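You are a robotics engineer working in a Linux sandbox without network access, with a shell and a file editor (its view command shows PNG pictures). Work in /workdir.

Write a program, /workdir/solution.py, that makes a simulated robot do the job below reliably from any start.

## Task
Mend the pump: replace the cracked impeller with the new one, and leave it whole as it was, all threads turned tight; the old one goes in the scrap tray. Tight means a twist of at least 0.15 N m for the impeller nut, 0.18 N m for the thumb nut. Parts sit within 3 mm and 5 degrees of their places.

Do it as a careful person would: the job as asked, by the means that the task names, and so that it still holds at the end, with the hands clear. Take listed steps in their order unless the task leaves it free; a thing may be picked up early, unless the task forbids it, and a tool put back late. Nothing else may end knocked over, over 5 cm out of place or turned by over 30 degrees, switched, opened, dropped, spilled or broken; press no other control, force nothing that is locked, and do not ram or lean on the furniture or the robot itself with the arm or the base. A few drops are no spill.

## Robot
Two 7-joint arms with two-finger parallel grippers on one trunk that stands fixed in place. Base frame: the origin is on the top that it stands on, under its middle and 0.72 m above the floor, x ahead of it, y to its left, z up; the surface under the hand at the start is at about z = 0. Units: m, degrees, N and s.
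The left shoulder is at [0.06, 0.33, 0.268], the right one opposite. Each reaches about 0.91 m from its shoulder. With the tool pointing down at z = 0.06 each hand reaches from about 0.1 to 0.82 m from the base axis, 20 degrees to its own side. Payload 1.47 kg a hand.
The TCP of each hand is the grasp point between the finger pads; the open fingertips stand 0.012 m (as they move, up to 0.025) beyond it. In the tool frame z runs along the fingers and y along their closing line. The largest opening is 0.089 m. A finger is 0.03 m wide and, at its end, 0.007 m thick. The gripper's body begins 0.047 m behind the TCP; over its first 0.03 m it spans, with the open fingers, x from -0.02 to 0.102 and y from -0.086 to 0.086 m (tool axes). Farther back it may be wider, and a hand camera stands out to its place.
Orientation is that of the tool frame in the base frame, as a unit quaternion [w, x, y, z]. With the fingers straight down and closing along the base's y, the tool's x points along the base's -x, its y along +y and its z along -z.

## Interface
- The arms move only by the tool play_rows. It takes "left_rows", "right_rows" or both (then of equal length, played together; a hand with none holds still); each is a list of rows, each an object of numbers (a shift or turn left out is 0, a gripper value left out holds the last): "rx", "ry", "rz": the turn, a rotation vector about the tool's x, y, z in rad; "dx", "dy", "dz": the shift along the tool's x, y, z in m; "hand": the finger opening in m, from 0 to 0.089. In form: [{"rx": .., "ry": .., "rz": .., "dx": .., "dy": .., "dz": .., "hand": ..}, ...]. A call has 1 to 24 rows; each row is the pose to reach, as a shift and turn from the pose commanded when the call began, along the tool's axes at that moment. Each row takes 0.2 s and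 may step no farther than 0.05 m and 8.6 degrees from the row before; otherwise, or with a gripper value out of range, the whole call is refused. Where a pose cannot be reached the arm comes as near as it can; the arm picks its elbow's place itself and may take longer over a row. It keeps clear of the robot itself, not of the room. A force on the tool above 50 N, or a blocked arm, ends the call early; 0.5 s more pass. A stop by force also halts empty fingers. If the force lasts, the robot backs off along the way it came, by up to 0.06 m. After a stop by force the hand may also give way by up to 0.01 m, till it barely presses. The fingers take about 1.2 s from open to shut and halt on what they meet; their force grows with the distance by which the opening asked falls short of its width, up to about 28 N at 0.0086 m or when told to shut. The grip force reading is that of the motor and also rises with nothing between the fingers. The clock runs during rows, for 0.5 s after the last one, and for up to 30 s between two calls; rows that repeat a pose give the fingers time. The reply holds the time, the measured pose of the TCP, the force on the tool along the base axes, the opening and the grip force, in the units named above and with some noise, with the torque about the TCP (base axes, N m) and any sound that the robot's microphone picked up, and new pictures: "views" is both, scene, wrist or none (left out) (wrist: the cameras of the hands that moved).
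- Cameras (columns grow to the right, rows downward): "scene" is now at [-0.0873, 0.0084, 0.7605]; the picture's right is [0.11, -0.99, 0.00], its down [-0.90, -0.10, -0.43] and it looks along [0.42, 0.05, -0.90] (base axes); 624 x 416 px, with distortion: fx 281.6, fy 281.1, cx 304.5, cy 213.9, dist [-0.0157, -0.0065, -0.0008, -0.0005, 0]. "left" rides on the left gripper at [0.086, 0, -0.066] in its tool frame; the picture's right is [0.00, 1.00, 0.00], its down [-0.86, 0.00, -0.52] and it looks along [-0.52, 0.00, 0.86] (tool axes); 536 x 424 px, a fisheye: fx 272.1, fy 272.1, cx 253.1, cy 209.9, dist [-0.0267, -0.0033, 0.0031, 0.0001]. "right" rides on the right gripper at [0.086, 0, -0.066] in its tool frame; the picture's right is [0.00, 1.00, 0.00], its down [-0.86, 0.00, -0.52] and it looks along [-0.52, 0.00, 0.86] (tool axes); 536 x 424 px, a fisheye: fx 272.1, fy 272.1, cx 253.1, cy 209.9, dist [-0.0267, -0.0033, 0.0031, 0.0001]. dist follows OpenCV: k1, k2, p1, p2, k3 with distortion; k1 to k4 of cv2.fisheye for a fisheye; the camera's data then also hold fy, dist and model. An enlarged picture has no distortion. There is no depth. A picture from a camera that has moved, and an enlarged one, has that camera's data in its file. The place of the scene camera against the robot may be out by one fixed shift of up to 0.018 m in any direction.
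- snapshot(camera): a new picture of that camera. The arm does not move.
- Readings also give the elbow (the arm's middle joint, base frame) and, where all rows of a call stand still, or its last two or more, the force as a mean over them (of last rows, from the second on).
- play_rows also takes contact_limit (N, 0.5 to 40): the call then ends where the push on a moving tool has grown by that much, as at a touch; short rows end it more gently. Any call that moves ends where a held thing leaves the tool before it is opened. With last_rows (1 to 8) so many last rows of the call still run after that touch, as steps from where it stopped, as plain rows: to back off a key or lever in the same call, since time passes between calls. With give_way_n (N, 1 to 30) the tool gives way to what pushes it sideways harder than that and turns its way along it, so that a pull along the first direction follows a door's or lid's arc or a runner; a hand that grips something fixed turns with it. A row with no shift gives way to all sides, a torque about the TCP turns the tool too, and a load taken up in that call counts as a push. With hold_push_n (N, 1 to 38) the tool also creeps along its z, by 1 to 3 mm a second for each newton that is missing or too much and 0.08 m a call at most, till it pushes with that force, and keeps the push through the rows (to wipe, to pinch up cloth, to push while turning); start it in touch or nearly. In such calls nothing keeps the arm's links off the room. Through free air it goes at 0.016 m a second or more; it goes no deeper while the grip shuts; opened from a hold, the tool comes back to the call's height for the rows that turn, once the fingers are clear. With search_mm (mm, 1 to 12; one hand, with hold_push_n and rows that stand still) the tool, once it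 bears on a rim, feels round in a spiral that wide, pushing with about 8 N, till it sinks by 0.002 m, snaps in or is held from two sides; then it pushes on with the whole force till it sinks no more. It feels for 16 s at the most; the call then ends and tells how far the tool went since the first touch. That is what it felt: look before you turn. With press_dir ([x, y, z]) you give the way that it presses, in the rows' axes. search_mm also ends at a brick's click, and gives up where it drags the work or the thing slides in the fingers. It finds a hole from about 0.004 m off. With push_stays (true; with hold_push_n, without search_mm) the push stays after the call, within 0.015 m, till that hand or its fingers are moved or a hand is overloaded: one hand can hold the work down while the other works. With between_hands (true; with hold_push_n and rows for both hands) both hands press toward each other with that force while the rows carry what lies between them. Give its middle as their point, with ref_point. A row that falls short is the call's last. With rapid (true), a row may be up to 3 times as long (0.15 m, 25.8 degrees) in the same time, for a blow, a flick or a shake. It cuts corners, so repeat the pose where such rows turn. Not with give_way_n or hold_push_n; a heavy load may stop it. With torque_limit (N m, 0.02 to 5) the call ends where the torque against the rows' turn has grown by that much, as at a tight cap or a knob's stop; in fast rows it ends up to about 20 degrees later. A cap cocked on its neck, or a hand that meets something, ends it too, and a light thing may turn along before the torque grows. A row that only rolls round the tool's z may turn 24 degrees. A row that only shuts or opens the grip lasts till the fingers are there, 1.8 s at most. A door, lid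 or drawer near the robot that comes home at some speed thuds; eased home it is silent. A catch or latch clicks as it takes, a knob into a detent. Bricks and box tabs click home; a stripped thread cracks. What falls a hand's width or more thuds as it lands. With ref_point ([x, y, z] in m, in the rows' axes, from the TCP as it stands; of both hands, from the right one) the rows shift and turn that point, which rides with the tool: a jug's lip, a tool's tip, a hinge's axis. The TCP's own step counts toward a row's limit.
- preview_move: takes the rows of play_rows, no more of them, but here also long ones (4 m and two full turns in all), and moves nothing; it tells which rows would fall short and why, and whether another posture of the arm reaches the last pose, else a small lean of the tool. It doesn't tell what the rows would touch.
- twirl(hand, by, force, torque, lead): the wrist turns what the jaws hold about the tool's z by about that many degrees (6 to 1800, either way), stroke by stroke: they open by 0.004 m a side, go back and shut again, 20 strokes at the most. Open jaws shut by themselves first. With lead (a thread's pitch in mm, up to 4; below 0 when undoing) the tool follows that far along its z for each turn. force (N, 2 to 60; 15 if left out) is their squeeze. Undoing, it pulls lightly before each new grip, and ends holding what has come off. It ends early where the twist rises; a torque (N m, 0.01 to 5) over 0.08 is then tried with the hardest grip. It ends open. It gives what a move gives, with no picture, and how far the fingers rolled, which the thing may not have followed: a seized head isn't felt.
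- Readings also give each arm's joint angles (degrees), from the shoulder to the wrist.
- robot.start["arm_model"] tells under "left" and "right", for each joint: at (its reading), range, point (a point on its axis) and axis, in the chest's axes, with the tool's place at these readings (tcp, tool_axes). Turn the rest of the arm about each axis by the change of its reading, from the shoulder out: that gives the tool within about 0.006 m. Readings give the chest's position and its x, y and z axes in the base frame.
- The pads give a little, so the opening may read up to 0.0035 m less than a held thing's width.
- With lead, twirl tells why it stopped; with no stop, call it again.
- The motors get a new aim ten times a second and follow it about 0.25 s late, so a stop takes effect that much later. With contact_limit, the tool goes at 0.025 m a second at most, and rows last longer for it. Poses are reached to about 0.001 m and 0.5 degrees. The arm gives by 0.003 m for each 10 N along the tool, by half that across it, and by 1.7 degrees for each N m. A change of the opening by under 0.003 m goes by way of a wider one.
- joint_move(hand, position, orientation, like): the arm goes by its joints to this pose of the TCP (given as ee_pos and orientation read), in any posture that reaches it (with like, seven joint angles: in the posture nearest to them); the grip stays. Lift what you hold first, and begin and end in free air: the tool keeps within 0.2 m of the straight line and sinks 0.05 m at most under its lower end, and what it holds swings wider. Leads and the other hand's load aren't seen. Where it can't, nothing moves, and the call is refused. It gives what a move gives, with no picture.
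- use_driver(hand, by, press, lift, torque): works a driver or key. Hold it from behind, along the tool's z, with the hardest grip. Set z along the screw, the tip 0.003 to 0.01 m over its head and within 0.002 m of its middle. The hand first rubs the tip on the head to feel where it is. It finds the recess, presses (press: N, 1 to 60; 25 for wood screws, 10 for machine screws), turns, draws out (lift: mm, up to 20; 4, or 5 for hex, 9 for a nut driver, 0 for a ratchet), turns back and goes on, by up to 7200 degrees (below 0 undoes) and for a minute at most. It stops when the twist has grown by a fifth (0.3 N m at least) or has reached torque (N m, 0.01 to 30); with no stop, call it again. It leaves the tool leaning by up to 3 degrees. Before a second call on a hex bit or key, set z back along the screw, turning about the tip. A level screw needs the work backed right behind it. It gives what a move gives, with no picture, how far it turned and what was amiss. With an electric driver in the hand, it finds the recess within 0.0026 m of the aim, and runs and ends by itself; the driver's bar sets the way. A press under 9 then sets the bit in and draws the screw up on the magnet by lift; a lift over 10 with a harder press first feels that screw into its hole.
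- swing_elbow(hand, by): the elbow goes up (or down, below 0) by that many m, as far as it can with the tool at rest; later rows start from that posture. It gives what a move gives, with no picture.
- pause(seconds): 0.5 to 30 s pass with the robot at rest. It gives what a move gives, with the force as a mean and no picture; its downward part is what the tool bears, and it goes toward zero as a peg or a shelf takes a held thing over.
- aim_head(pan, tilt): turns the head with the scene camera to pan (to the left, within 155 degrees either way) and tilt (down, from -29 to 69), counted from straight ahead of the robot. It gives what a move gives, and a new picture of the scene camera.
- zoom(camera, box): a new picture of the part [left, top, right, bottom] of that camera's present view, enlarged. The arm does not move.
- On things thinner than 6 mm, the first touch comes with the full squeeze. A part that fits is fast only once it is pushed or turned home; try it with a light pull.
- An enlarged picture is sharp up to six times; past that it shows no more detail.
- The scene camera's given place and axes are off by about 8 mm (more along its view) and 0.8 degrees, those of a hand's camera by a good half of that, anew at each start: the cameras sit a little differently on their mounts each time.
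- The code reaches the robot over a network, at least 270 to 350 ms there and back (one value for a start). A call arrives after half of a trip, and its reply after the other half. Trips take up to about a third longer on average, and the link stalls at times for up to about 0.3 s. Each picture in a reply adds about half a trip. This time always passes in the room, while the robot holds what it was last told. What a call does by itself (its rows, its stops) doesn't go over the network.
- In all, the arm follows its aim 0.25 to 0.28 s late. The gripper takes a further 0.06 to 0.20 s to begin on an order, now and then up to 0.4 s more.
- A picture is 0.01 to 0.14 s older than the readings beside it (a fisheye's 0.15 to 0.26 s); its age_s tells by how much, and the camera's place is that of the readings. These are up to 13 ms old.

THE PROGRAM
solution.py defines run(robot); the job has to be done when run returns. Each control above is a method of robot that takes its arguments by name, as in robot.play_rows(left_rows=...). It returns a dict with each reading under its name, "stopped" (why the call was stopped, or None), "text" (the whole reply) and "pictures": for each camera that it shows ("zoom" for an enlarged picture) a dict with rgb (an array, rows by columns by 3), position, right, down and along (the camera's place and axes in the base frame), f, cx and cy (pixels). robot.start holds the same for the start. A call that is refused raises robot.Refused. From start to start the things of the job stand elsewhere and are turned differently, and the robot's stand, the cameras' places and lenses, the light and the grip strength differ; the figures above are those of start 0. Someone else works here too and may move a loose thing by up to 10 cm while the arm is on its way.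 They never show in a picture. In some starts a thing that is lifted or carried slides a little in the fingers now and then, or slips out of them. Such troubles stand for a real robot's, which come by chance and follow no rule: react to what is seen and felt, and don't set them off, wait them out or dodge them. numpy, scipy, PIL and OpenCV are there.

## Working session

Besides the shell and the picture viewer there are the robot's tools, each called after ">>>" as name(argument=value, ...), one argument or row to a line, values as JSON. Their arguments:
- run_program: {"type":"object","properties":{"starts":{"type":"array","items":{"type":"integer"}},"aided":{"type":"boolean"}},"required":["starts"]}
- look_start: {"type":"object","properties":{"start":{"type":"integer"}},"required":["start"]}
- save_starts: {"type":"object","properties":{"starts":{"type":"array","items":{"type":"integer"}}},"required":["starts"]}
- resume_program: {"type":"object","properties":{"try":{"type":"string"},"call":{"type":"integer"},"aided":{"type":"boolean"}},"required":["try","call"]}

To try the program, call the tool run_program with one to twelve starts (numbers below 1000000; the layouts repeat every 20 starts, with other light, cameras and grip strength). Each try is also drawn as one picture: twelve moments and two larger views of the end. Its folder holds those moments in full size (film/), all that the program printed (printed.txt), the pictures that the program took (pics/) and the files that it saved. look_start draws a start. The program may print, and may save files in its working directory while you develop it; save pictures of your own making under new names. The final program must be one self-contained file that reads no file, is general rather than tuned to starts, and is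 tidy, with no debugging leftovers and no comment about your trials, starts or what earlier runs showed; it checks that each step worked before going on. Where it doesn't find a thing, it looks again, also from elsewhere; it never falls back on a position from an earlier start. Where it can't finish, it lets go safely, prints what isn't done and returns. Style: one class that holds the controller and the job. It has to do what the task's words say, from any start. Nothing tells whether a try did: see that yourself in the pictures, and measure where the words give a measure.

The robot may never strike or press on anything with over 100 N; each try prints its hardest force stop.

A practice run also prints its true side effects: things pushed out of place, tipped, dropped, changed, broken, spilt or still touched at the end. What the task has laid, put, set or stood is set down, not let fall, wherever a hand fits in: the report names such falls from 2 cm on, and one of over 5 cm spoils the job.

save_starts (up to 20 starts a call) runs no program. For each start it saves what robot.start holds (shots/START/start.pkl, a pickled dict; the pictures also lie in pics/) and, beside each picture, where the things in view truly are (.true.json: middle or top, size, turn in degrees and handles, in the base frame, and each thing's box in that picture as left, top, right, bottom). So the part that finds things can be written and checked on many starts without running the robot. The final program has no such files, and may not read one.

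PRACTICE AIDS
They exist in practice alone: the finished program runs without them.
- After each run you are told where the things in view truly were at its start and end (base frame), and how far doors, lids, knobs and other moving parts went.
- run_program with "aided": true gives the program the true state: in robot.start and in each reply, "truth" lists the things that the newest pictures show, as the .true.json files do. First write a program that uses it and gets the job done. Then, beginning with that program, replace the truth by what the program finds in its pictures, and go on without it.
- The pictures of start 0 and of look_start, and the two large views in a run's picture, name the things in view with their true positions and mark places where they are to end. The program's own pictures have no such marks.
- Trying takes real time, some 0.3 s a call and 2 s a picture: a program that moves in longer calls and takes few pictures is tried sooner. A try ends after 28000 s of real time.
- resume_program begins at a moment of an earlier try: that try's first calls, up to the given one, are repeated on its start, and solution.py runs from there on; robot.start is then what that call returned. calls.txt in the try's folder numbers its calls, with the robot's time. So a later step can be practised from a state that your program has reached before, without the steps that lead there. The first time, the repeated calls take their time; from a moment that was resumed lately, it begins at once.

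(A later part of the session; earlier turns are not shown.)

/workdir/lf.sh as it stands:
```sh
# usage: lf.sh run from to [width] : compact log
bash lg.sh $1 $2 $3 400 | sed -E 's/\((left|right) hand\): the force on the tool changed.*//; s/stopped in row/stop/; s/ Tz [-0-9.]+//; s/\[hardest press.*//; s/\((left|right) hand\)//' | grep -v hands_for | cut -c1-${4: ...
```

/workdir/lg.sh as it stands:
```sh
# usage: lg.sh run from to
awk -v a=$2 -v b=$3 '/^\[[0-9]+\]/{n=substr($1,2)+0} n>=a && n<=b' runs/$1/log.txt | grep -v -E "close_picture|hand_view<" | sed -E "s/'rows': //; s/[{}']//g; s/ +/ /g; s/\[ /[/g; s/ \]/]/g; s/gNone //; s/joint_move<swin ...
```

>>> run_program(
  starts=[0,1,3,4,6,8,10,11,14,15,17,18],
  aided=true,
)

```text
start 0: the program ran to its end; ended at 823 s after 385 calls; force stops 1, the hardest at 50 N; side effects: none; picture: runs/020_start0/film.png
truly, at the start (base frame, m): new impeller middle [0.121, -0.054, 0.015], turned 145.0 degrees; impeller guard middle [0.17, 0.113, 0.117], turned -135.0 degrees; impeller nut middle [0.17, 0.113, 0.12], turned -135.0 degrees; thumb nut middle [0.214, 0.158, 0.149], turned -135.0 degrees; thumb nut middle [0.125, 0.069, 0.149], turned -135.0 degrees; cracked impeller middle [0.168, 0.111, 0.095], turned -135.0 degrees; pump scrap top [0.449, 0.371, 0.004], turned -135.0 degrees; leaflet middle [0.497, 0.053, 0.133], turned -139.0 degrees; scrap tray middle [0.449, 0.371, 0.015], turned -135.0 degrees
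truly, at the end (base frame, m): new impeller middle [0.121, -0.056, 0.015], turned 53.0 degrees; impeller guard middle [0.224, -0.202, 0.044], turned 113.0 degrees; impeller nut middle [0.339, 0.13, 0.011], turned 11.0 degrees; thumb nut middle [0.35, 0.195, 0.01], turned -61.0 degrees; thumb nut middle [0.204, -0.072, 0.01], turned -105.0 degrees; cracked impeller middle [0.168, 0.111, 0.095], turned -135.0 degrees; pump scrap top [0.449, 0.371, 0.004], turned -135.0 degrees
['True', 'True', 'False']

start 1: the program ran to its end; ended at 1578 s after 738 calls; force stops 1, the hardest at 64 N; side effects: none; picture: runs/020_start1/film.png
truly, at the start (base frame, m): new impeller middle [0.204, -0.136, 0.015], turned -175.0 degrees; impeller guard middle [0.17, 0.113, 0.117], turned -135.0 degrees; impeller nut middle [0.17, 0.113, 0.12], turned -135.0 degrees; thumb nut middle [0.214, 0.158, 0.149], turned -135.0 degrees; thumb nut middle [0.125, 0.069, 0.149], turned -135.0 degrees; cracked impeller middle [0.168, 0.111, 0.095], turned -135.0 degrees; pump scrap top [0.449, 0.371, 0.004], turned -135.0 degrees; leaflet middle [0.559, 0.14, 0.133], turned -145.0 degrees; scrap tray middle [0.449, 0.371, 0.015], turned -135.0 degrees
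truly, at the end (base frame, m): new impeller middle [0.181, -0.134, 0.015], turned -81.0 degrees; impeller guard middle [0.404, -0.152, 0.044], turned -113.0 degrees; impeller nut middle [0.301, -0.243, 0.011], turned -68.0 degrees; thumb nut middle [0.275, -0.02, 0.01], turned -136.0 degrees; thumb nut middle [0.3, -0.301, 0.01], turned 115.0 degrees; cracked impeller middle [0.168, 0.111, 0.095], turned -135.0 degrees; pump scrap top [0.449, 0.371, 0.004], turned -135.0 degrees
['True', 'True', 'True', 'True']

start 3: the program ran to its end; ended at 1413 s after 673 calls; force stops 0; side effects: none; picture: runs/020_start3/film.png
truly, at the start (base frame, m): new impeller middle [0.245, -0.116, 0.015], turned -5.0 degrees; impeller guard middle [0.276, 0.148, 0.117], turned -135.0 degrees; impeller nut middle [0.276, 0.148, 0.12], turned -135.0 degrees; thumb nut middle [0.32, 0.193, 0.149], turned -135.0 degrees; thumb nut middle [0.231, 0.104, 0.149], turned -135.0 degrees; cracked impeller middle [0.274, 0.147, 0.095], turned -135.0 degrees; pump scrap top [0.555, 0.407, 0.004], turned -135.0 degrees; leaflet middle [0.64, 0.053, 0.133], turned -118.0 degrees; scrap tray middle [0.555, 0.407, 0.015], turned -135.0 degrees
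truly, at the end (base frame, m): new impeller middle [0.269, -0.044, 0.015], turned 74.0 degrees; impeller guard middle [0.358, -0.141, 0.044], turned -101.0 degrees; impeller nut middle [0.314, -0.021, 0.011], turned -106.0 degrees; thumb nut middle [0.325, -0.28, 0.01], turned -45.0 degrees; thumb nut middle [0.261, 0.01, 0.01], turned 89.0 degrees; cracked impeller middle [0.274, 0.147, 0.095], turned -135.0 degrees; pump scrap top [0.555, 0.407, 0.004], turned -135.0 degrees
['True', 'True', 'True', 'True', 'True', 'True', 'True']

start 4: the program ran to its end; ended at 1432 s after 673 calls; force stops 0; side effects: none; picture: runs/020_start4/film.png
truly, at the start (base frame, m): new impeller middle [0.19, -0.071, 0.015], turned -165.0 degrees; impeller guard middle [0.24, 0.184, 0.117], turned -135.0 degrees; impeller nut middle [0.24, 0.184, 0.12], turned -135.0 degrees; thumb nut middle [0.285, 0.228, 0.149], turned -135.0 degrees; thumb nut middle [0.196, 0.139, 0.149], turned -135.0 degrees; cracked impeller middle [0.239, 0.182, 0.095], turned -135.0 degrees; pump scrap top [0.52, 0.442, 0.004], turned -135.0 degrees; scrap tray middle [0.52, 0.442, 0.015], turned -135.0 degrees; leaflet middle [0.591, 0.145, 0.133], turned -137.0 degrees
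truly, at the end (base frame, m): new impeller middle [0.225, -0.044, 0.015], turned -121.0 degrees; impeller guard middle [0.276, -0.247, 0.044], turned -33.0 degrees; impeller nut middle [0.272, 0.051, 0.011], turned -173.0 degrees; thumb nut middle [0.316, -0.02, 0.01], turned -26.0 degrees; thumb nut middle [-0.253, -0.479, 0.01], turned 43.0 degrees; cracked impeller middle [0.239, 0.182, 0.095], turned -135.0 degrees; pump scrap top [0.52, 0.442, 0.004], turned -135.0 degrees
['True', 'True', 'False', 'True', 'True', 'True']

start 6: the program ran to its end; ended at 1448 s after 696 calls; force stops 0; side effects: pump thumb0 was dropped, not set down; pump guard was dropped, not set down; pump thumb1 was dropped, not set down; picture: runs/020_start6/film.png
truly, at the start (base frame, m): new impeller middle [0.069, 0.087, 0.015], turned -98.0 degrees; impeller guard middle [0.24, 0.113, 0.117], turned -135.0 degrees; impeller nut middle [0.24, 0.113, 0.12], turned -135.0 degrees; thumb nut middle [0.285, 0.158, 0.149], turned -135.0 degrees; thumb nut middle [0.196, 0.069, 0.149], turned -135.0 degrees; cracked impeller middle [0.239, 0.111, 0.095], turned -135.0 degrees; pump scrap top [0.52, 0.371, 0.004], turned -135.0 degrees; scrap tray middle [0.52, 0.371, 0.015], turned -135.0 degrees
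truly, at the end (base frame, m): new impeller middle [0.069, 0.092, 0.015], turned 87.0 degrees; impeller guard middle [0.259, -0.211, 0.044], turned -58.0 degrees; impeller nut middle [0.372, 0.06, 0.011], turned 49.0 degrees; thumb nut middle [0.333, -0.219, 0.014], turned -7.0 degrees; thumb nut middle [0.175, -0.082, 0.01], turned 171.0 degrees; cracked impeller middle [0.239, 0.111, 0.095], turned -135.0 degrees; pump scrap top [0.52, 0.371, 0.004], turned -135.0 degrees
['True', 'True', 'True', 'True', 'False', 'True']

start 8: the program ran to its end; ended at 1478 s after 686 calls; force stops 0; side effects: none; picture: runs/020_start8/film.png
truly, at the start (base frame, m): new impeller middle [0.174, -0.038, 0.015], turned 56.0 degrees; impeller guard middle [0.205, 0.148, 0.117], turned -135.0 degrees; impeller nut middle [0.205, 0.148, 0.12], turned -135.0 degrees; thumb nut middle [0.25, 0.193, 0.149], turned -135.0 degrees; thumb nut middle [0.161, 0.104, 0.149], turned -135.0 degrees; cracked impeller middle [0.203, 0.147, 0.095], turned -135.0 degrees; pump scrap top [0.484, 0.407, 0.004], turned -135.0 degrees; leaflet middle [0.553, 0.152, 0.133], turned -135.0 degrees; scrap tray middle [0.484, 0.407, 0.015], turned -135.0 degrees
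truly, at the end (base frame, m): new impeller middle [-0.025, 0.087, 0.019], turned -125.0 degrees; impeller guard middle [0.232, -0.072, 0.044], turned -6.0 degrees; impeller nut middle [0.26, 0.029, 0.011], turned -147.0 degrees; thumb nut middle [0.34, -0.05, 0.01], turned 65.0 degrees; thumb nut middle [0.254, -0.267, 0.01], turned 126.0 degrees; cracked impeller middle [0.203, 0.147, 0.095], turned -135.0 degrees; pump scrap top [0.484, 0.407, 0.004], turned -135.0 degrees
['True', 'False', 'True']

start 10: the program ran to its end; ended at 1469 s after 704 calls; force stops 1, the hardest at 51 N; side effects: none; picture: runs/020_start10/film.png
truly, at the start (base frame, m): new impeller middle [0.214, -0.057, 0.015], turned -42.0 degrees; impeller guard middle [0.24, 0.2, 0.117], turned -90.0 degrees; impeller nut middle [0.24, 0.2, 0.12], turned -90.0 degrees; thumb nut middle [0.24, 0.263, 0.149], turned -90.0 degrees; thumb nut middle [0.24, 0.137, 0.149], turned -90.0 degrees; cracked impeller middle [0.24, 0.197, 0.095], turned -90.0 degrees; pump scrap top [0.255, 0.58, 0.004], turned -90.0 degrees; leaflet middle [0.502, 0.398, 0.133], turned -78.0 degrees; scrap tray middle [0.255, 0.58, 0.015], turned -90.0 degrees
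truly, at the end (base frame, m): new impeller middle [0.012, -0.099, 0.015], turned 139.0 degrees; impeller guard middle [0.195, 0.053, 0.044], turned 148.0 degrees; impeller nut middle [0.433, 0.036, 0.011], turned -86.0 degrees; thumb nut middle [0.39, -0.065, 0.01], turned 142.0 degrees; thumb nut middle [0.332, 0.014, 0.01], turned 42.0 degrees; cracked impeller middle [0.24, 0.197, 0.095], turned -90.0 degrees; pump scrap top [0.255, 0.58, 0.004], turned -90.0 degrees
['True', 'False', 'True', 'True', 'True']

start 11: the program ran to its end; ended at 1549 s after 739 calls; force stops 0; side effects: none; picture: runs/020_start11/film.png
truly, at the start (base frame, m): new impeller middle [0.211, -0.122, 0.015], turned 101.0 degrees; impeller guard middle [0.24, 0.113, 0.117], turned -135.0 degrees; impeller nut middle [0.24, 0.113, 0.12], turned -135.0 degrees; thumb nut middle [0.285, 0.158, 0.149], turned -135.0 degrees; thumb nut middle [0.196, 0.069, 0.149], turned -135.0 degrees; cracked impeller middle [0.239, 0.111, 0.095], turned -135.0 degrees; pump scrap top [0.52, 0.371, 0.004], turned -135.0 degrees; leaflet middle [0.604, 0.15, 0.133], turned -142.0 degrees; scrap tray middle [0.52, 0.371, 0.015], turned -135.0 degrees
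truly, at the end (base frame, m): new impeller middle [0.065, -0.153, 0.015], turned -154.0 degrees; impeller guard middle [0.351, -0.277, 0.053], turned 104.0 degrees; impeller nut middle [0.172, -0.052, 0.011], turned -47.0 degrees; thumb nut middle [0.321, -0.05, 0.01], turned 76.0 degrees; thumb nut middle [0.147, -0.111, 0.01], turned 80.0 degrees; cracked impeller middle [0.239, 0.111, 0.095], turned -135.0 degrees; pump scrap top [0.52, 0.371, 0.004], turned -135.0 degrees
['True', 'True', 'True', 'True']

start 14: the program ran to its end; ended at 1426 s after 653 calls; force stops 1, the hardest at 63 N; side effects: pump thumb0 was dropped, not set down; pump thumb1 was dropped, not set down; pump guard was dropped, not set down; picture: runs/020_start14/film.png
truly, at the start (base frame, m): new impeller middle [0.023, -0.112, 0.015], turned -54.0 degrees; impeller guard middle [0.17, 0.042, 0.117], turned -135.0 degrees; impeller nut middle [0.17, 0.042, 0.12], turned -135.0 degrees; thumb nut middle [0.214, 0.087, 0.149], turned -135.0 degrees; thumb nut middle [0.125, -0.002, 0.149], turned -135.0 degrees; cracked impeller middle [0.168, 0.041, 0.095], turned -135.0 degrees; pump scrap top [0.449, 0.301, 0.004], turned -135.0 degrees; leaflet middle [0.616, 0.093, 0.133], turned -141.0 degrees; scrap tray middle [0.449, 0.301, 0.015], turned -135.0 degrees
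truly, at the end (base frame, m): new impeller middle [0.015, -0.161, 0.015], turned -57.0 degrees; impeller guard middle [0.299, -0.064, 0.044], turned -19.0 degrees; impeller nut middle [0.409, 0.133, 0.011], turned 73.0 degrees; thumb nut middle [0.271, 0.164, 0.01], turned 127.0 degrees; thumb nut middle [0.401, -0.269, 0.01], turned -160.0 degrees; cracked impeller middle [0.168, 0.041, 0.095], turned -135.0 degrees; pump scrap top [0.449, 0.301, 0.004], turned -135.0 degrees
['True', 'True', 'True', 'True', 'True']

start 15: the program ran to its end; ended at 1899 s after 846 calls; force stops 0; side effects: none; picture: runs/020_start15/film.png
truly, at the start (base frame, m): new impeller middle [0.121, -0.04, 0.015], turned 117.0 degrees; impeller guard middle [0.219, -0.205, 0.117], turned 135.0 degrees; impeller nut middle [0.219, -0.205, 0.12], turned 135.0 degrees; thumb nut middle [0.264, -0.25, 0.149], turned 135.0 degrees; thumb nut middle [0.175, -0.161, 0.149], turned 135.0 degrees; cracked impeller middle [0.217, -0.203, 0.095], turned 135.0 degrees; pump scrap top [0.477, -0.484, 0.004], turned 135.0 degrees; leaflet middle [0.223, -0.627, 0.133], turned 131.0 degrees
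truly, at the end (base frame, m): new impeller middle [0.116, -0.082, 0.015], turned -107.0 degrees; impeller guard middle [0.135, 0.093, 0.044], turned 41.0 degrees; impeller nut middle [0.254, 0.107, 0.013], turned 168.0 degrees; thumb nut middle [0.381, -0.17, 0.01], turned -17.0 degrees; thumb nut middle [0.356, -0.175, 0.014], turned -28.0 degrees; cracked impeller middle [0.217, -0.203, 0.095], turned 135.0 degrees; pump scrap top [0.477, -0.484, 0.004], turned 135.0 degrees
['True', 'True', 'False', 'False']

start 17: the program ran to its end; ended at 1541 s after 674 calls; force stops 0; side effects: none; picture: runs/020_start17/film.png
truly, at the start (base frame, m): new impeller middle [0.11, -0.111, 0.015], turned 57.0 degrees; impeller guard middle [0.134, 0.078, 0.117], turned -135.0 degrees; impeller nut middle [0.134, 0.078, 0.12], turned -135.0 degrees; thumb nut middle [0.179, 0.122, 0.149], turned -135.0 degrees; thumb nut middle [0.09, 0.033, 0.149], turned -135.0 degrees; cracked impeller middle [0.133, 0.076, 0.095], turned -135.0 degrees; pump scrap top [0.414, 0.336, 0.004], turned -135.0 degrees; leaflet middle [0.572, 0.17, 0.133], turned -143.0 degrees; scrap tray middle [0.414, 0.336, 0.015], turned -135.0 degrees
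truly, at the end (base frame, m): new impeller middle [-0.087, -0.162, 0.015], turned -80.0 degrees; impeller guard middle [0.362, -0.211, 0.044], turned -166.0 degrees; impeller nut middle [0.22, -0.129, 0.011], turned -36.0 degrees; thumb nut middle [0.299, 0.19, 0.01], turned 50.0 degrees; thumb nut middle [0.295, 0.019, 0.01], turned 165.0 degrees; cracked impeller middle [0.133, 0.076, 0.095], turned -135.0 degrees; pump scrap top [0.414, 0.336, 0.004], turned -135.0 degrees
['True', 'False', 'True', 'True']

start 18: the program ran to its end; ended at 1328 s after 622 calls; force stops 0; side effects: none; picture: runs/020_start18/film.png
truly, at the start (base frame, m): new impeller middle [0.105, -0.037, 0.015], turned -141.0 degrees; impeller guard middle [0.17, 0.113, 0.117], turned -135.0 degrees; impeller nut middle [0.17, 0.113, 0.12], turned -135.0 degrees; thumb nut middle [0.214, 0.158, 0.149], turned -135.0 degrees; thumb nut middle [0.125, 0.069, 0.149], turned -135.0 degrees; cracked impeller middle [0.168, 0.111, 0.095], turned -135.0 degrees; pump scrap top [0.449, 0.371, 0.004], turned -135.0 degrees; scrap tray middle [0.449, 0.371, 0.015], turned -135.0 degrees; leaflet middle [0.518, 0.034, 0.133], turned -140.0 degrees
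truly, at the end (base frame, m): 
['False', 'False', 'True', 'True', 'False']
```

```bash
cd /workdir && cat > t22.py <<'E'
# story of each toss
import re,glob,sys
f=lambda s:','.join('%d'%float(v) for v in s.replace(',',' ').split())
for d in sorted(sum([glob.glob('runs/'+a) for a in sys.argv[1:]],[]),key=lambda d:int(d.split('start')[1])):
    print('==',d[5:]); out=''; n=''; last=''
    for l in open(d+'/log.txt'):
        if l.startswith('['): n=l.split()[0][1:-1]
        s=''
        if l.startswith('TOSS'): out=' '+l[5:l.index('[')]+n+': '
        m=re.search(r'LIE (\d+) .*?(\d) foot \[(.*?)\] lean (\d+) head (\S+) q (\S+) (?:\[\(\[(.*?)\], (\d+))?',l)
        if m: s='L%s[%s %s/%s q%s]'%(m.group(1),f(m.group(3)),m.group(4),m.group(8),m.group(6)[2:])
        if l.startswith('[') and 'move<lay_down' in l: s='tilt'+re.search(r'(-?\d+)\.\d*\s*\]\'',l).group(1)
        if l.startswith('[') and 'lower<set_down' in l: s='set'
        if l.startswith('Trouble'): s='!'+n+' '+re.sub(r'the (near |far |new |cracked )?','',l.split("': ")[1].strip())[:30]+';'
        if 'hardest press' in l and 'leant' in l: s='LEANT'+n
        if s and s[-12:]!=last[-12:]: out+=s+' '
        last=s or last
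        if l.startswith('RESULT'): print(out[:520],'=>',*l.split()[-5:-3]); out=''
        if l.startswith('Traceback'): out+='CRASH '
    if out.strip(): print(out[:400])
E
python3 t22.py '020_*'
```

```text
== 020_start0
 guard 198: L1[275,-247,0 0/0 q96]  => True 24
 new impeller 228: L2[121,-55,0 2/0 q92]  => True 24
 near thumb nut 254: L3[129,12,19 180/180 q94] !283 fingers met something on their; L4[129,13,19 178/180 q94] !309 fingers met something on their; L5[129,12,19 179/180 q94] tilt50 L6[289,-106,19 180/180 q95] tilt50 !376 thumb nut did not come down on;  => False 218
== 020_start1
 guard 262: L3[182,-276,80 149/150 q92] tilt70 L5[428,-253,80 149/150 q91] tilt70 L6[342,-146,45 90/90 q95] L7[312,-146,44 89/90 q94] tilt70 !383 guard does not stand where a h; L8[402,-153,0 1/0 q96]  => True 317
 new impeller 412: L9[181,-131,0 0/0 q92]  => True 26
 near thumb nut 438: L10[167,100,74 95/0 q52] L11[297,-112,19 179/180 q96] !472 thumb nut is no longer between; L12[288,-120,19 180/180 q96] tilt70 L13[299,-292,13 90/90 q97] tilt70 L14[299,-301,0 0/0 q95]  => True 197
 impeller nut 652: L20[374,20,12 90/90 q94] L21[313,-59,12 90/90 q96] tilt70 L22[300,-243,0 1/0 q96]  => True 133
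== 020_start3
 guard 179: L0[378,11,80 149/150 q92] tilt70 L1[354,-2,44 90/90 q95] !225 fingers did not close on guard; L2[299,-62,45 90/90 q95] tilt70 L3[379,-71,0 0/0 q96]  => True 180
 new impeller 274: L4[195,-60,0 1/0 q83]  => True 32
 near thumb nut 404: L9[258,55,73 1/6 q94]  => True 52
 impeller nut 465:  => True 26
 far thumb nut 496: L12[353,114,19 179/180 q93] !518 fingers met something on their; L13[353,114,19 179/180 q94] tilt70 L14[317,-251,14 91/90 q95] tilt70 L15[324,-280,0 0/0 q96]  => True 185
 guard 604: L16[359,-71,30 57/56 q94] tilt57 L17[357,-140,0 0/0 q96]  => True 79
 new impeller 655: L18[269,-42,8 22/0 q62]  => True 27
== 020_start4
 guard 176: L0[142,47,0 0/0 q95]  => True 31
 new impeller 203: L1[220,-28,0 0/0 q92]  => True 25
 near thumb nut 264: L3[232,177,73 101/0 q46] !340 thumb nut is not found; L4[238,171,71 91/0 q47] L5[232,179,76 101/0 q48] !425 thumb nut is not found; L6[232,178,75 100/0 q48] !499 thumb nut is not found;  => False 477
 impeller nut 509: L7[271,49,0 1/0 q96]  => True 33
 far thumb nut 539: L8[381,-4,19 179/180 q95] tilt70 L9[320,-21,13 91/90 q95] tilt70 L10[315,-20,0 1/0 q95]  => True 141
 guard 628: L11[315,-197,45 90/90 q95] tilt70 L12[275,-247,0 0/0 q96]  => True 87
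== 020_start6
 guard 179: L0[435,106,83 154/155 q92] tilt70 L1[403,-93,44 90/90 q94] tilt70 L2[379,-213,0 0/0 q96]  => True 147
 new impeller 258: L3[67,89,0 0/0 q91]  => True 25
 near thumb nut 288: L4[173,-82,0 0/0 q96]  => True 25
 impeller nut 375: L7[346,88,21 180/180 q95] tilt70 L8[382,52,12 90/90 q97] L9[396,-1,12 90/90 q96] tilt70 L10[371,60,0 1/0 q96]  => True 183
 far thumb nut 484: L11[474,295,19 180/180 q94] L12[427,171,19 180/180 q96] tilt70 L13[317,-29,13 90/90 q96] tilt70 !572 thumb nut is no longer between; L14[352,-32,14 91/90 q96] !596 thumb nut is no longer between; L15[218,-112,19 180/180 q96] tilt60 L16[288,-156,19 180/180 q96] !645 thumb nut is no longer between;  => False 314
 guard 655: L17[269,-288,44 90/90 q95] tilt70 L18[258,-211,0 0/0 q96]  => True 86
== 020_start8
 guard 168: L0[233,-73,0 1/0 q94]  => True 24
 new impeller 208: L2[224,109,241 124/0 q36] L3[179,88,205 116/0 q52] L4[254,93,56 90/0 q53] !450 impeller is not found; L5[147,76,93 52/0 q66] !472 fingers did not close on impel; L6[220,76,145 150/0 q43] L7[213,80,104 59/0 q49] L8[172,71,115 87/0 q64] !604 fingers did not close on impel;  => False 824
 near thumb nut 651: L10[254,-266,0 1/0 q96]  => True 33
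== 020_start10
 guard 206: L1[194,51,1 2/0 q95]  => True 29
 new impeller 230: !256 stopped (left hand): force on ; L2[85,-73,30 179/180 q93] tilt49 L3[75,-94,30 180/180 q92] tilt49 L4[74,-92,30 179/180 q91] !353 fingers met something on their; L5[142,178,-15 92/0 q39] L6[265,71,71 108/0 q69] !512 fingers met something on their;  => False 561
 near thumb nut 524: L7[261,124,73 0/0 q94]  => True 47
 impeller nut 559: L8[360,29,12 90/90 q96] tilt70 L10[434,36,0 0/0 q96]  => True 119
 far thumb nut 628: L11[340,50,19 179/180 q95] tilt70 L12[396,-71,13 90/90 q96] tilt70 L13[389,-65,0 0/0 q95]  => True 132
== 020_start11
 guard 173: L0[335,-283,30 57/56 q94] L1[359,-178,30 56/56 q94] tilt56 L2[343,-261,0 0/0 q96]  => True 120
 new impeller 242: L3[54,-107,30 180/180 q92] tilt49 L4[89,-95,30 180/144 q93] tilt49 L5[103,-94,30 137/137 q90] tilt70 L6[82,-88,0 0/0 q93] !365 fingers did not close on impel; L7[68,-151,0 0/0 q93]  => True 285
 near thumb nut 403: L8[242,114,92 180/0 q40] L9[319,-203,19 180/180 q96] tilt70 L10[154,-112,13 90/90 q96] tilt70 L11[147,-111,0 0/0 q96]  => True 162
 impeller nut 497: L12[230,-62,21 180/180 q95] tilt60 L13[173,-38,21 180/180 q96] tilt60 L14[143,-35,20 151/151 q94] tilt60 L15[151,-38,21 180/180 q96] tilt60 L16[170,-51,17 124/124 q94] tilt60 !657 impeller nut does not stand wh; L17[138,-30,20 153/151 q94] tilt60 L18[176,-48,12 90/90 q97] tilt60 L19[172,-51,0 0/0 q96]  => True 447
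== 020_start14
 guard 206: L1[361,-91,45 90/90 q94] tilt70 L2[297,-64,0 1/0 q95]  => True 87
 new impeller 259: L3[13,-158,0 0/0 q93]  => True 42
 near thumb nut 296: !372 thumb nut is not found; L4[419,-307,0 1/0 q95] tilt-14 L5[400,-269,0 1/0 q96]  => True 410
 impeller nut 493: L6[306,24,17 123/124 q94] !511 stopped (right hand): force on; L7[306,24,17 123/124 q94] tilt60 L8[448,109,20 150/151 q94] tilt60 L9[402,128,12 90/90 q96] tilt60 L10[408,133,0 2/0 q96]  => True 243
 far thumb nut 629: L11[270,163,0 0/0 q95]  => True 31
== 020_start15
 guard 180: L0[557,-255,82 152/150 q93] L1[370,-66,81 151/150 q91] tilt70 L2[218,23,45 90/90 q94] tilt70 L3[135,91,0 0/0 q96]  => True 242
 new impeller 297: L4[116,-80,0 1/0 q92]  => True 26
 near thumb nut 326: L5[226,-207,66 56/90 q45] L6[224,-216,79 115/90 q41] !410 thumb nut is not found; L7[205,-208,70 92/90 q50] !504 thumb nut is not found;  => False 614
 impeller nut 608: L8[478,-496,85 90/0 q13] L9[482,-504,85 90/0 q14] !684 impeller nut is not found; L10[495,-488,73 0/0 q15] !762 impeller nut is not found; L11[486,-486,85 90/0 q15] L12[496,-496,85 90/0 q17] !840 impeller nut is not found;  => False 513
== 020_start17
 guard 227: L1[225,-27,87 177/180 q90] tilt70 L2[260,-126,87 179/179 q96] tilt70 L3[239,-216,80 149/150 q93] tilt70 L4[265,-232,44 90/90 q95] tilt70 L5[301,-273,0 0/0 q96]  => True 268
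 new impeller 352: !396 no clear way there is known;  => False 78
 guard 408: L6[365,-257,31 58/56 q94] !484 guard is not found; L7[432,-257,80 149/149 q93] tilt70 L8[336,-164,45 90/90 q94] L9[362,-82,45 90/90 q95] tilt70 L10[362,-210,0 0/0 q96]  => True 374
 near thumb nut 571: L11[121,76,75 98/0 q58] L12[274,-203,19 179/180 q95] tilt70 L13[313,33,13 89/90 q96] tilt70 L14[294,19,0 0/0 q95]  => True 180
== 020_start18
 guard 184: L0[303,87,81 150/150 q93] tilt70 L1[207,-113,45 90/90 q94] !229 arm fell short of its aim; L2[208,-113,44 90/90 q94] !244 arm fell short of its aim; L3[207,-113,44 90/90 q94] LEANT259 !259 stopped in row 19 (right hand);  => False 175
 new impeller 272: L4[85,-56,16 5/0 q65] !287 fingers did not close on impel; L5[85,-56,15 4/0 q66] !298 fingers did not close on impel; L6[85,-56,15 3/0 q66] !310 fingers did not close on impel;  => False 70
 near thumb nut 367: L8[254,-137,10 68/64 q90] tilt50 L9[279,-19,0 0/0 q96]  => True 90
 impeller nut 465: L11[252,-16,0 1/0 q95]  => True 35
 far thumb nut 499: L12[170,97,70 108/0 q51] L13[307,374,19 180/180 q95] L14[320,230,19 180/180 q96] !567 thumb nut is no longer between; L15[312,231,19 180/180 q95] !591 there is no free spot on bench; L16[360,169,19 180/180 q96] !617 there is no free spot on bench;  => False 232
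```

```bash
cd /workdir && grep -h "hardest press\|REFUSED" runs/020_*/log.txt | grep -v "contact_limit" | sed -E 's/ Tz [-0-9.]+//; s/ +/ /g' | cut -c1-420 | head -20; bash lf.sh 020_start0 262 284; bash lf.sh 020_start0 368 380
```

```text
 REFUSED joint_move {'hand': 'right', 'position': [0.3254, 0.20829999999999999, 0.42], 'orientation': [0.0, 0.8819424610097394, -0.4713570785170034, 0.0], 'like': [63.75515290086178, 42.59610525606743, 0.0, 22.909999999999997, 0.0, 114.49389474393257, 120.0]} joint_move was refused: it found no way there; nothing moved
 REFUSED joint_move {'hand': 'right', 'position': [0.3254, 0.20829999999999999, 0.42], 'orientation': [0.0, 0.8491784347542108, 0.5281060366520993, 0.0], 'like': [63.75515290086178, 42.59610525606743, 0.0, 22.909999999999997, 0.0, 114.49389474393257, 0.0]} joint_move was refused: it found no way there; nothing moved
 REFUSED joint_move {'hand': 'right', 'position': [0.3254, 0.20829999999999999, 0.42], 'orientation': [0.0, -0.032764026255528524, 0.9994631151691027, 0.0], 'like': [63.75515290086178, 42.59610525606743, 0.0, 22.909999999999997, 0.0, 114.49389474393257, -120.0]} joint_move was refused: it found no way there; nothing moved
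 REFUSED joint_move {'hand': 'left', 'position': [0.2062023475905225, -0.2881543132749547, 0.17065749785817275], 'orientation': [0.0, 0.7842717423053696, -0.6204174676951801, 0.0], 'like': [76.69325317750011, 35.51593363859649, -0.0, 76.88056782943363, -0.0, 67.60349853196988, -0.0]} joint_move was refused: it found no way there; nothing moved
 REFUSED joint_move {'hand': 'left', 'position': [0.17955467165672698, -0.2775535497095161, 0.17065749785817275], 'orientation': [0.0, -0.28658096081699125, 0.9580560280574462, 0.0], 'like': [78.86754762610471, 31.90111272558337, -0.0, 82.65640511974647, -0.0, 65.44248215467016, -67.8257055513954]} joint_move was refused: it found no way there; nothing moved
 REFUSED joint_move {'hand': 'left', 'position': [0.1804020890116929, -0.24888725059942135, 0.17065749785817275], 'orientation': [0.0, 0.3147649824902859, 0.9491696401581173, 0.0], 'like': [78.25062921343212, 26.093227850140753, -0.0, 91.65911895144123, -0.0, 62.24765319841802, -138.442623964068]} joint_move was refused: it found no way there; nothing moved
 REFUSED joint_move {'hand': 'left', 'position': [0.6493, 0.10319999999999996, 0.42], 'orientation': [0.0, -0.33339643676668096, 0.942786728773417, 0.0], 'like': [21.049888878425417, 44.18233595362878, -0.0, 22.909999999999997, -0.0, 112.90766404637122, -119.99999999999999]} joint_move was refused: it found no way there; nothing moved
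 REFUSED joint_move {'hand': 'left', 'position': [0.6493, 0.10319999999999996, 0.42], 'orientation': [0.0, 0.983175475851949, -0.18266358061555066, 0.0], 'like': [21.049888878425417, 44.18233595362878, -0.0, 22.909999999999997, -0.0, 112.90766404637122, 3.552713678800501e-15]} joint_move was refused: it found no way there; nothing moved
 REFUSED joint_move {'hand': 'left', 'position': [0.6493, 0.10319999999999996, 0.42], 'orientation': [0.0, 0.649779039085268, 0.7601231481578664, 0.0], 'like': [21.049888878425417, 44.18233595362878, -0.0, 22.909999999999997, -0.0, 112.90766404637122, 120.00000000000001]} joint_move was refused: it found no way there; nothing moved
 REFUSED joint_move {'hand': 'right', 'position': [0.1856149912226635, 0.27900553275271783, 0.23], 'orientation': [0.0, -0.31618413239001153, 0.9486978414778732, 0.0], 'like': [78.34547356777277, 30.763915964996652, 0.0, 74.66851247101356, 0.0, 74.56757156398979, -138.519153607928]} joint_move was refused: it found no way there; nothing moved
 REFUSED joint_move {'hand': 'right', 'position': [0.18468183572395275, 0.3076691689780497, 0.22], 'orientation': [0.0, 0.28514784866978893, 0.9584835441461639, 0.0], 'like': [78.93667947634437, 38.218421360846065, 0.0, 64.40671910479442, 0.0, 77.37485953435952, -67.92794769935641]} joint_move was refused: it found no way there; nothing moved
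 REFUSED joint_move {'hand': 'right', 'position': [0.21129768519237416, 0.31834958928425666, 0.22], 'orientation': [0.0, 0.7833430187149428, 0.6215896677315034, 0.0], 'like': [76.86462717570079, 43.309891444770855, 0.0, 55.96376259827423, 0.0, 80.72634595695492, 0.0]} joint_move was refused: it found no way there; nothing moved
 REFUSED joint_move {'hand': 'left', 'position': [0.01296091331668274, -0.15828996908080012, 0.13399999999999998], 'orientation': [0.0, -0.5252845795533715, 0.8509266187418502, 0.0], 'like': [95.50257057252107, 10.509029289845838, -0.0, 120.45554019518352, -0.0, 49.03543051497064, -21.12262345891935]} joint_move was refused: it found no way there; nothing moved
 REFUSED joint_move {'hand': 'left', 'position': [0.19759611557267545, -0.2239660025099755, 0.19487468457409496], 'orientation': [0.0, -0.311570756438766, 0.9502229547491342, 0.0], 'like': [76.05095026782982, 20.82661270408254, -0.0, 95.39886389746995, -0.0, 63.77452339844751, -67.64121555550679]} joint_move was refused: it found no way there; nothing moved
 REFUSED joint_move {'hand': 'left', 'position': [0.2077710918977427, -0.22821033121666118, 0.19799999999999998], 'orientation': [0.0, -0.3186205226431047, 0.9478823569149469, 0.0], 'like': [75.17260555943865, 21.998666552609027, -0.0, 93.16988130421352, -0.0, 64.83145214317746, -67.66835355732881]} joint_move was refused: it found no way there; nothing moved
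 REFUSED joint_move {'hand': 'left', 'position': [0.1962541052762704, -0.22294751829616105, 0.19262777091119798], 'orientation': [0.0, -0.310733921261748, 0.9504969385417807, 0.0], 'like': [76.15728639490933, 20.67718512813782, -0.0, 95.99256616808272, -0.0, 63.33024870377946, -67.63578250386186]} joint_move was refused: it found no way there; nothing moved
 REFUSED joint_move {'hand': 'left', 'position': [0.2086899005891704, -0.228244619970341, 0.19799999999999998], 'orientation': [0.0, -0.3193329253784407, 0.9476425923148702, 0.0], 'like': [75.08538467627648, 22.05238928934534, -0.0, 93.09132175023196, -0.0, 64.8562889604227, -67.66943963515791]} joint_move was refused: it found no way there; nothing moved
 REFUSED joint_move {'hand': 'right', 'position': [0.1301672171909844, 0.18565208264675787, 0.153], 'orientation': [0.0, 0.26165240348749563, 0.9651621727716109, 0.0], 'like': [82.25108561786492, 14.092516794796747, 0.0, 112.13711837077634, 0.0, 53.770364834426914, -67.41264931106083]} joint_move was refused: it found no way there; nothing moved
 REFUSED joint_move {'hand': 'left', 'position': [0.3200000000000005, -0.20999999999999935, 0.42], 'orientation': [0.0, 0.03742897106501927, 0.9992992905656513, 0.0], 'like': [64.29004621918867, 42.55197880997835, -0.0, 22.909999999999997, -0.0, 114.53802119002165, -120.0]} joint_move was refused: it found no way there; nothing moved
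 REFUSED joint_move {'hand': 'left', 'position': [0.3200000000000005, -0.20999999999999935, 0.42], 'orientation': [0.0, 0.8467040860811117, -0.5320640850626449, 0.0], 'like': [64.29004621918867, 42.55197880997835, -0.0, 22.909999999999997, -0.0, 114.53802119002165, -0.0]} joint_move was refused: it found no way there; nothing moved
[262] 590 JM<travel r [142.5 -7.7 104.] yaw -62 F [-0.3,-0.2,0.0] gap 69.9 q [71 -14 4 154 1 39 135] [stops so far: 1,the hardest at 50 N]
[264] 592 JM<travel r [147. 1.5 121.4] yaw -61 F [-0.4,0.1,1.0] gap 69.9 q [76 -14 -1 151 0 43 136] [stops so far: 1,the hardest at 50 N]
[265] 594 JM<travel r [154.9 17.8 153.9] yaw -61 F [-0.7,0.6,-0.7] gap 69.9 q [75 -15 0 145 0 49 136] [stops so far: 1,the hardest at 50 N]
[266] 596 JM<travel r [154.9 18.1 154.1] yaw 9 F [0.5,-0.1,0.3] gap 69.9 q [78 -15 -3 145 -1 49 66] [stops so far: 1,the hardest at 50 N]
[268] 598 JM<travel r [155.3 17.5 184.8] yaw 8 F [-0.4,0.2,0.2] gap 69.9 q [74 -18 0 142 0 55 66] [stops so far: 1,the hardest at 50 N]
[269] 600 JM<travel r [236.3 28.9 184.6] yaw 44 F [0.2,0.1,0.4] gap 69.9 q [63 -10 0 135 0 54 19] [stops so far: 1,the hardest at 50 N]
[270] 601 JM<travel r [134.8 38.5 194.] yaw 79 F [-0.4,0.2,-0.3] gap 69.9 q [80 -15 -1 139 0 56 0] [stops so far: 1,the hardest at 50 N]
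[272] 605 JM<travel r [109. 27.5 194.6] yaw 149 F [-0.2,0.1,-0.3] gap 69.9 q [81 -18 0 141 0 57 -66] [stops so far: 1,the hardest at 50 N]
[274] 607 JM<travel r [108.8 27.4 195.9] yaw 148 F [0.5,-0.2,-0.4] gap 69.9 q [81 -19 0 141 0 57 -66] [stops so far: 1,the hardest at 50 N]
[275] 609 JM<travel r [200.7 15.5 195.3] yaw -177 F [0.4,0.6,-0.1] gap 69.9 q [67 -16 0 139 0 56 -115] [stops so far: 1,the hardest at 50 N]
[276] 610 JM<travel r [109.6 -2.9 195.7] yaw -141 F [-0.5,0.3,-0.6] gap 69.9 q [80 -25 0 147 0 58 -137] [stops so far: 1,the hardest at 50 N
[277] 612 JM<travel r [109.8 -3. 105.9] yaw -142 F [-0.1,-1.2,-0.8] gap 69.9 q [80 -15 1 154 0 40 -137] [stops so far: 1,the hardest at 50 N
 LIE 3 thumb nut 3 foot [129.9 12.9 19.1] lean 180 head -170 q 0.94 [([0.128,0.012,0.01],180)]
[279] 615 JM<travel r [110.1 -2.9 155.9] yaw -142 F [-0.9,0.2,0.0] gap 69.9 q [80 -21 1 151 0 50 -137] [stops so far: 1,the hardest at 50 N]
[280] 616 JM<travel r [107. -6.2 156.] yaw -139 F [-0.3,-0.3,-0.3] gap 69.9 q [80 -22 1 151 0 50 -139] [stops so far: 1,the hardest at 50 N]
[281] 617 JM<travel r [105.2 -9.9 142.] yaw -137 F [-0.2,-0.1,-0.3] gap 69.9 q [80 -21 1 153 0 48 -140] [stops so far: 1,the hardest at 50 N
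[282] 619 reach_for<rescue 4 g0.045 [-33.6 0. 0. -0. -15.] r [129.4 13.5 143.8] yaw -137 F [0.1,-0.3,0.2] gap 44.8 q [75 -23 7 158 -11 33 -1
[283] 622 lift<lower CL: 5,22 [29.2 0. 109.1 -0.] r [129.5 12.5 93.2] yaw -137 F [-1.2,-0.9,1.1] gap 44.8 q [71 -15 9 161 -17 22 -125] stop 
Trouble in recover near thumb nut: the fingers met something on their way to the near thumb nut
[284] 624 lift<back_off 4 [-17.3 0. -64.5 -0.] r [129. 12.3 161.1] yaw -138 F [0.1,0.0,-0.4] gap 44.8 q [76 -26 6 157 -10 37 -132] [stops so

[368] 781 JM<travel r [284.5 -114.4 120.7] yaw -121 F [-0.2,1.1,-0.2] gap 70.0 q [41 -21 2 157 1 44 163] [stops so far: 1,the hardest at 50 
[369] 783 reach_for<rescue 1 g0.045 [0. 0. 0. -0.] r [284.5 -114.3 120.8] yaw -121 F [0.3,1.5,-0.1] gap 45.4 [stops so far: 1,the hardest at
[370] 788 lift<lower CL: 5,19 [0. 0. 93. -0.] r [284.4 -114.1 28.5] yaw -121 F [0.1,0.8,0.6] gap 45.4 [stops so far: 1,the hardest at 50 N]
[371] 789 shut_on<rescue 1 g0 [0. 0. 0. -0.] r [284.1 -114.3 28.] yaw -121 F [0.1,0.9,0.9] gap 28.0 [stops so far: 1,the hardest at 50 N]
[372] 791 lift<draw_out CL: 14,6 [0. 0. -30. -0.] r [284.4 -114.7 58.9] yaw -121 F [0.1,0.5,-1.0] gap 28.0 [stops so far: 1,the hardest at 5
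[373] 793 lift<back_off 2 [0. 0. -20. -0.] r [285.1 -114.6 78.4] yaw -121 F [0.5,-0.1,0.7] gap 28.0 [stops so far: 1,the hardest at 50 N]
[374] 795 JM<travel r [219.5 -150.3 98.2] yaw -102 F [-0.2,0.8,-0.3] gap 28.0 q [45 -36 3 171 3 44 148] [stops so far: 1,the hardest at 50 N
[375] 798 lay_down<rescue 9 [0. 0. 0. -0. 50.] r [220.8 -149. 99.9] yaw -102 F [-0.7,0.8,6.9] gap 28.0 q [43 10 18 133 -15 85 172] [stops so
[376] 799 lift<lower CL: 4,17 [-63.6 0. 53.4 -0.] r [220.8 -149.8 99.2] yaw -101 F [0.6,0.0,-0.8] gap 28.0 q [43 10 18 133 -15 85 172] stop 
Trouble in recover near thumb nut: the near thumb nut did not come down on a free surface
RESULT near thumb nut False 218 calls 255 376
STEP clear call 376
[377] 801 lift<back_off 4 [46.6 0. -39.1 -0.] r [219.4 -150. 161.1] yaw -102 F [0.9,0.7,-0.6] gap 28.0 q [42 2 18 131 -13 94 168] [stops so 
[378] 804 back_off<attempt 9 [0. 0. 0. -0. -50.] r [219.4 -149.6 159.8] yaw -101 F [0.0,0.6,-0.1] gap 28.0 q [43 -45 5 165 4 59 146] [stops 
[379] 810 JM<travel r [219.4 -118.6 131.3] yaw 136 F [0.4,0.5,-1.0] gap 28.0 q [53 -34 0 164 0 50 -83] [stops so far: 1,the hardest at 50 N]
[380] 811 JM<travel r [213. -93.8 102.7] yaw 136 F [0.8,0.2,-0.1] gap 28.0 q [55 -25 2 164 1 41 -80] [stops so far: 1,the hardest at 50 N]
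```

```bash
cd /workdir && sed -i 's/s\/\\\[hardest press\.\*\/\/;/s\/\\[hardest press.*\/\/; s\/\\[stops so far.*\/\/;/' lf.sh && cat lf.sh && for r in 0 1 10 14; do n=$(grep -m1 "stops so far" runs/020_start$r/log.txt | sed -E 's/^\[([0-9]+).*/\1/'); echo "== $r"; bash lf.sh 020_start$r $((n-3)) $((n+1)) 260; done; bash lf.sh 020_start18 224 230 200;  bash lf.sh 020_start18 257 260 330
```

```text
# usage: lf.sh run from to [width] : compact log
bash lg.sh $1 $2 $3 400 | sed -E 's/\((left|right) hand\): the force on the tool changed.*//; s/stopped in row/stop/; s/ Tz [-0-9.]+//; s/\[hardest press.*//; s/\[stops so far.*//; s/\((left|right) hand\)//' | grep -v hands_for | cut -c1-${4:-140}; echo
== 0
[108] 266 JM<travel r [367.1 183.1 142.5] yaw 142 F [0.0,0.5,-1.0] gap 27.5 q [57 29 2 91 -1 59 -82] 
[109] 269 JM<travel r [339.6 189.4 77.2] yaw 62 F [-0.8,0.0,-0.9] gap 27.5 q [60 32 1 97 0 49 0] 
[110] 270 JM<travel r [339.9 190.2 67.2] yaw 62 F [-0.1,0.6,-1.2] gap 27.5 q [60 33 1 97 0 48 0] 
[111] 272 lift<lower CL: 4,11 [0. 0. 52. -0.] r [339.5 189.1 43.4] yaw 62 F [0.5,-0.5,1.8] gap 0.0 stop 7 : the force on the tool passed its limit at 50 N (the readings are from after the stop); the commanded pose is now the measured one 
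Trouble in take off: the far thumb nut is no longer between the fingers
[112] 274 lift<back_off 1 g0.045 [0. 0. 0. -0.] r [339. 189.6 43.1] yaw 62 F [0.8,0.0,-0.4] gap 44.7 

== 1
 LIE 16 cap nut 3 foot [426.3 -27.4 12.4] lean 85 head 124 q 0.92 [([0.421,-0.019,0.016],90)]
[584] 1298 JM<travel r [416.9 -45.3 314.8] yaw -124 F [0.0,-0.6,-0.3] gap 69.7 q [37 -4 1 107 0 76 162] 
[585] 1299 JM<travel r [391.1 -64.1 176.6] yaw -124 F [0.3,2.5,32.0] gap 69.7 q [36 -7 2 135 1 48 161] 
[586] 1300 JM<travel r [397.3 -59.5 167.5] yaw -124 F [-0.6,0.2,-3.0] gap 69.7 q [35 -6 2 136 1 43 161] stopped : the force on the tool passed its limit at 64 N (the readings are from after the stop); the commanded pose is now the measured one 
Trouble in toss: stopped : the force on the tool passed its limit at 64 N (the readings are from after the stop); the commanded pose is now the measured one

== 10
[253] 580 JM<travel l [664.3 126.8 241.3] yaw -88 F [-7.8,0.6,-0.9] gap 87.8 q [18 34 0 67 0 78 -69] 
[254] 582 JM<travel l [652.7 102.2 239.7] yaw -26 F [-31.3,-16.7,-3.6] gap 88.6 q [22 31 0 72 -3 73 -2] 
[256] 585 JM<travel l [649.3 103.2 242.1] yaw -6 F [0.6,0.3,-0.1] gap 88.6 q [22 28 0 76 -5 70 18] stopped : the force on the tool passed its limit at 51 N (the readings are from after the stop); the commanded pose is now the measured one 
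Trouble in recover new impeller: stopped : the force on the tool passed its limit at 51 N (the readings are from after the stop); the commanded pose is now the measured one

== 14
 LIE 6 cap nut 4 foot [306.9 24.5 17.4] lean 123 head 105 q 0.94 [([0.305,0.033,0.012],124)]
[509] 1150 JM<travel r [306.8 16.1 92.1] yaw -84 F [0.1,-0.3,-0.9] gap 70.4 q [55 4 -1 136 0 39 138] 
[510] 1151 JM<travel r [305.9 24.8 89.7] yaw -84 F [-0.5,0.2,0.9] gap 70.4 q [55 5 0 135 0 39 139] 
[511] 1155 JM<travel r [315.2 51. 87.1] yaw 57 F [1.2,1.9,0.0] gap 72.6 q [53 8 3 133 -2 34 1] stopped : the force on the tool passed its limit at 63 N (the readings are from after the stop); the commanded pose is now the measured one 
Trouble in recover impeller nut: stopped : the force on the tool passed its limit at 63 N (the readings are from after the stop); the commanded pose is now the measured one

[225] 519 JM<travel r [173.8 -150.8 189.1] yaw -167 F [0.2,-0.3,-0.7] gap 70.2 q [58 -55 -1 165 0 70 -134] 
 LIE 1 guard 5 foot [207.7 -113.9 45.] lean 90 head -110 q 0.94 [([0.192,-0.154,0.044],90)]
[227] 532 JM<travel r [199.1 -170.6 165.7] yaw -110 F [-0.5,1.1,0.0] gap 70.2 q [45 -54 3 168 2 66 156] 
[228] 534 reach_for<rescue 3 g0.041999999999999996 [32.1 12.3 0. -0.] r [176.6 -196.8 165.3] yaw -110 F [-0.6,2.1,0.1] gap 42.4 
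[229] 538 lift<lower CL: 5,21 [0. 0. 105. -0.] r [179.2 -195. 96.] yaw -110 F [-0.8,0.1,-0.4] gap 42.4 [right hand out of reach,approached as far as the arm can: row 15 (row 15: joint 4,7 at its end (
Trouble in recover guard: the arm fell short of its aim

[257] 600 JM<travel r [201.1 -171.7 165.8] yaw 69 F [-1.1,-0.4,0.3] gap 70.3 q [47 -54 0 168 0 66 -21] 
[258] 602 reach_for<rescue 3 g0.041999999999999996 [-31.2 -12. 0. -0.] r [178.8 -197.2 164.4] yaw 69 F [0.1,0.5,0.1] gap 42.5 
[259] 607 lift<lower CL: 5,21 [0. 0. 105. -0.] r [179.4 -200.3 80.5] yaw 69 F [0.0,0.0,0.1] gap 42.5 stop 19 : the arm was blocked (forearm on something outside); the commanded pose is now the measured one [the right forearm leant on something,up to 57 N,hardest press of base,trunk or arm so far: 57 N,stops so far: 1]
Trouble in recover guard: stop 19 : the arm was blocked (forearm on something outside); the commanded pose is now the measured one
RESULT guard False 175 calls 186 259
STEP toss call 259
```

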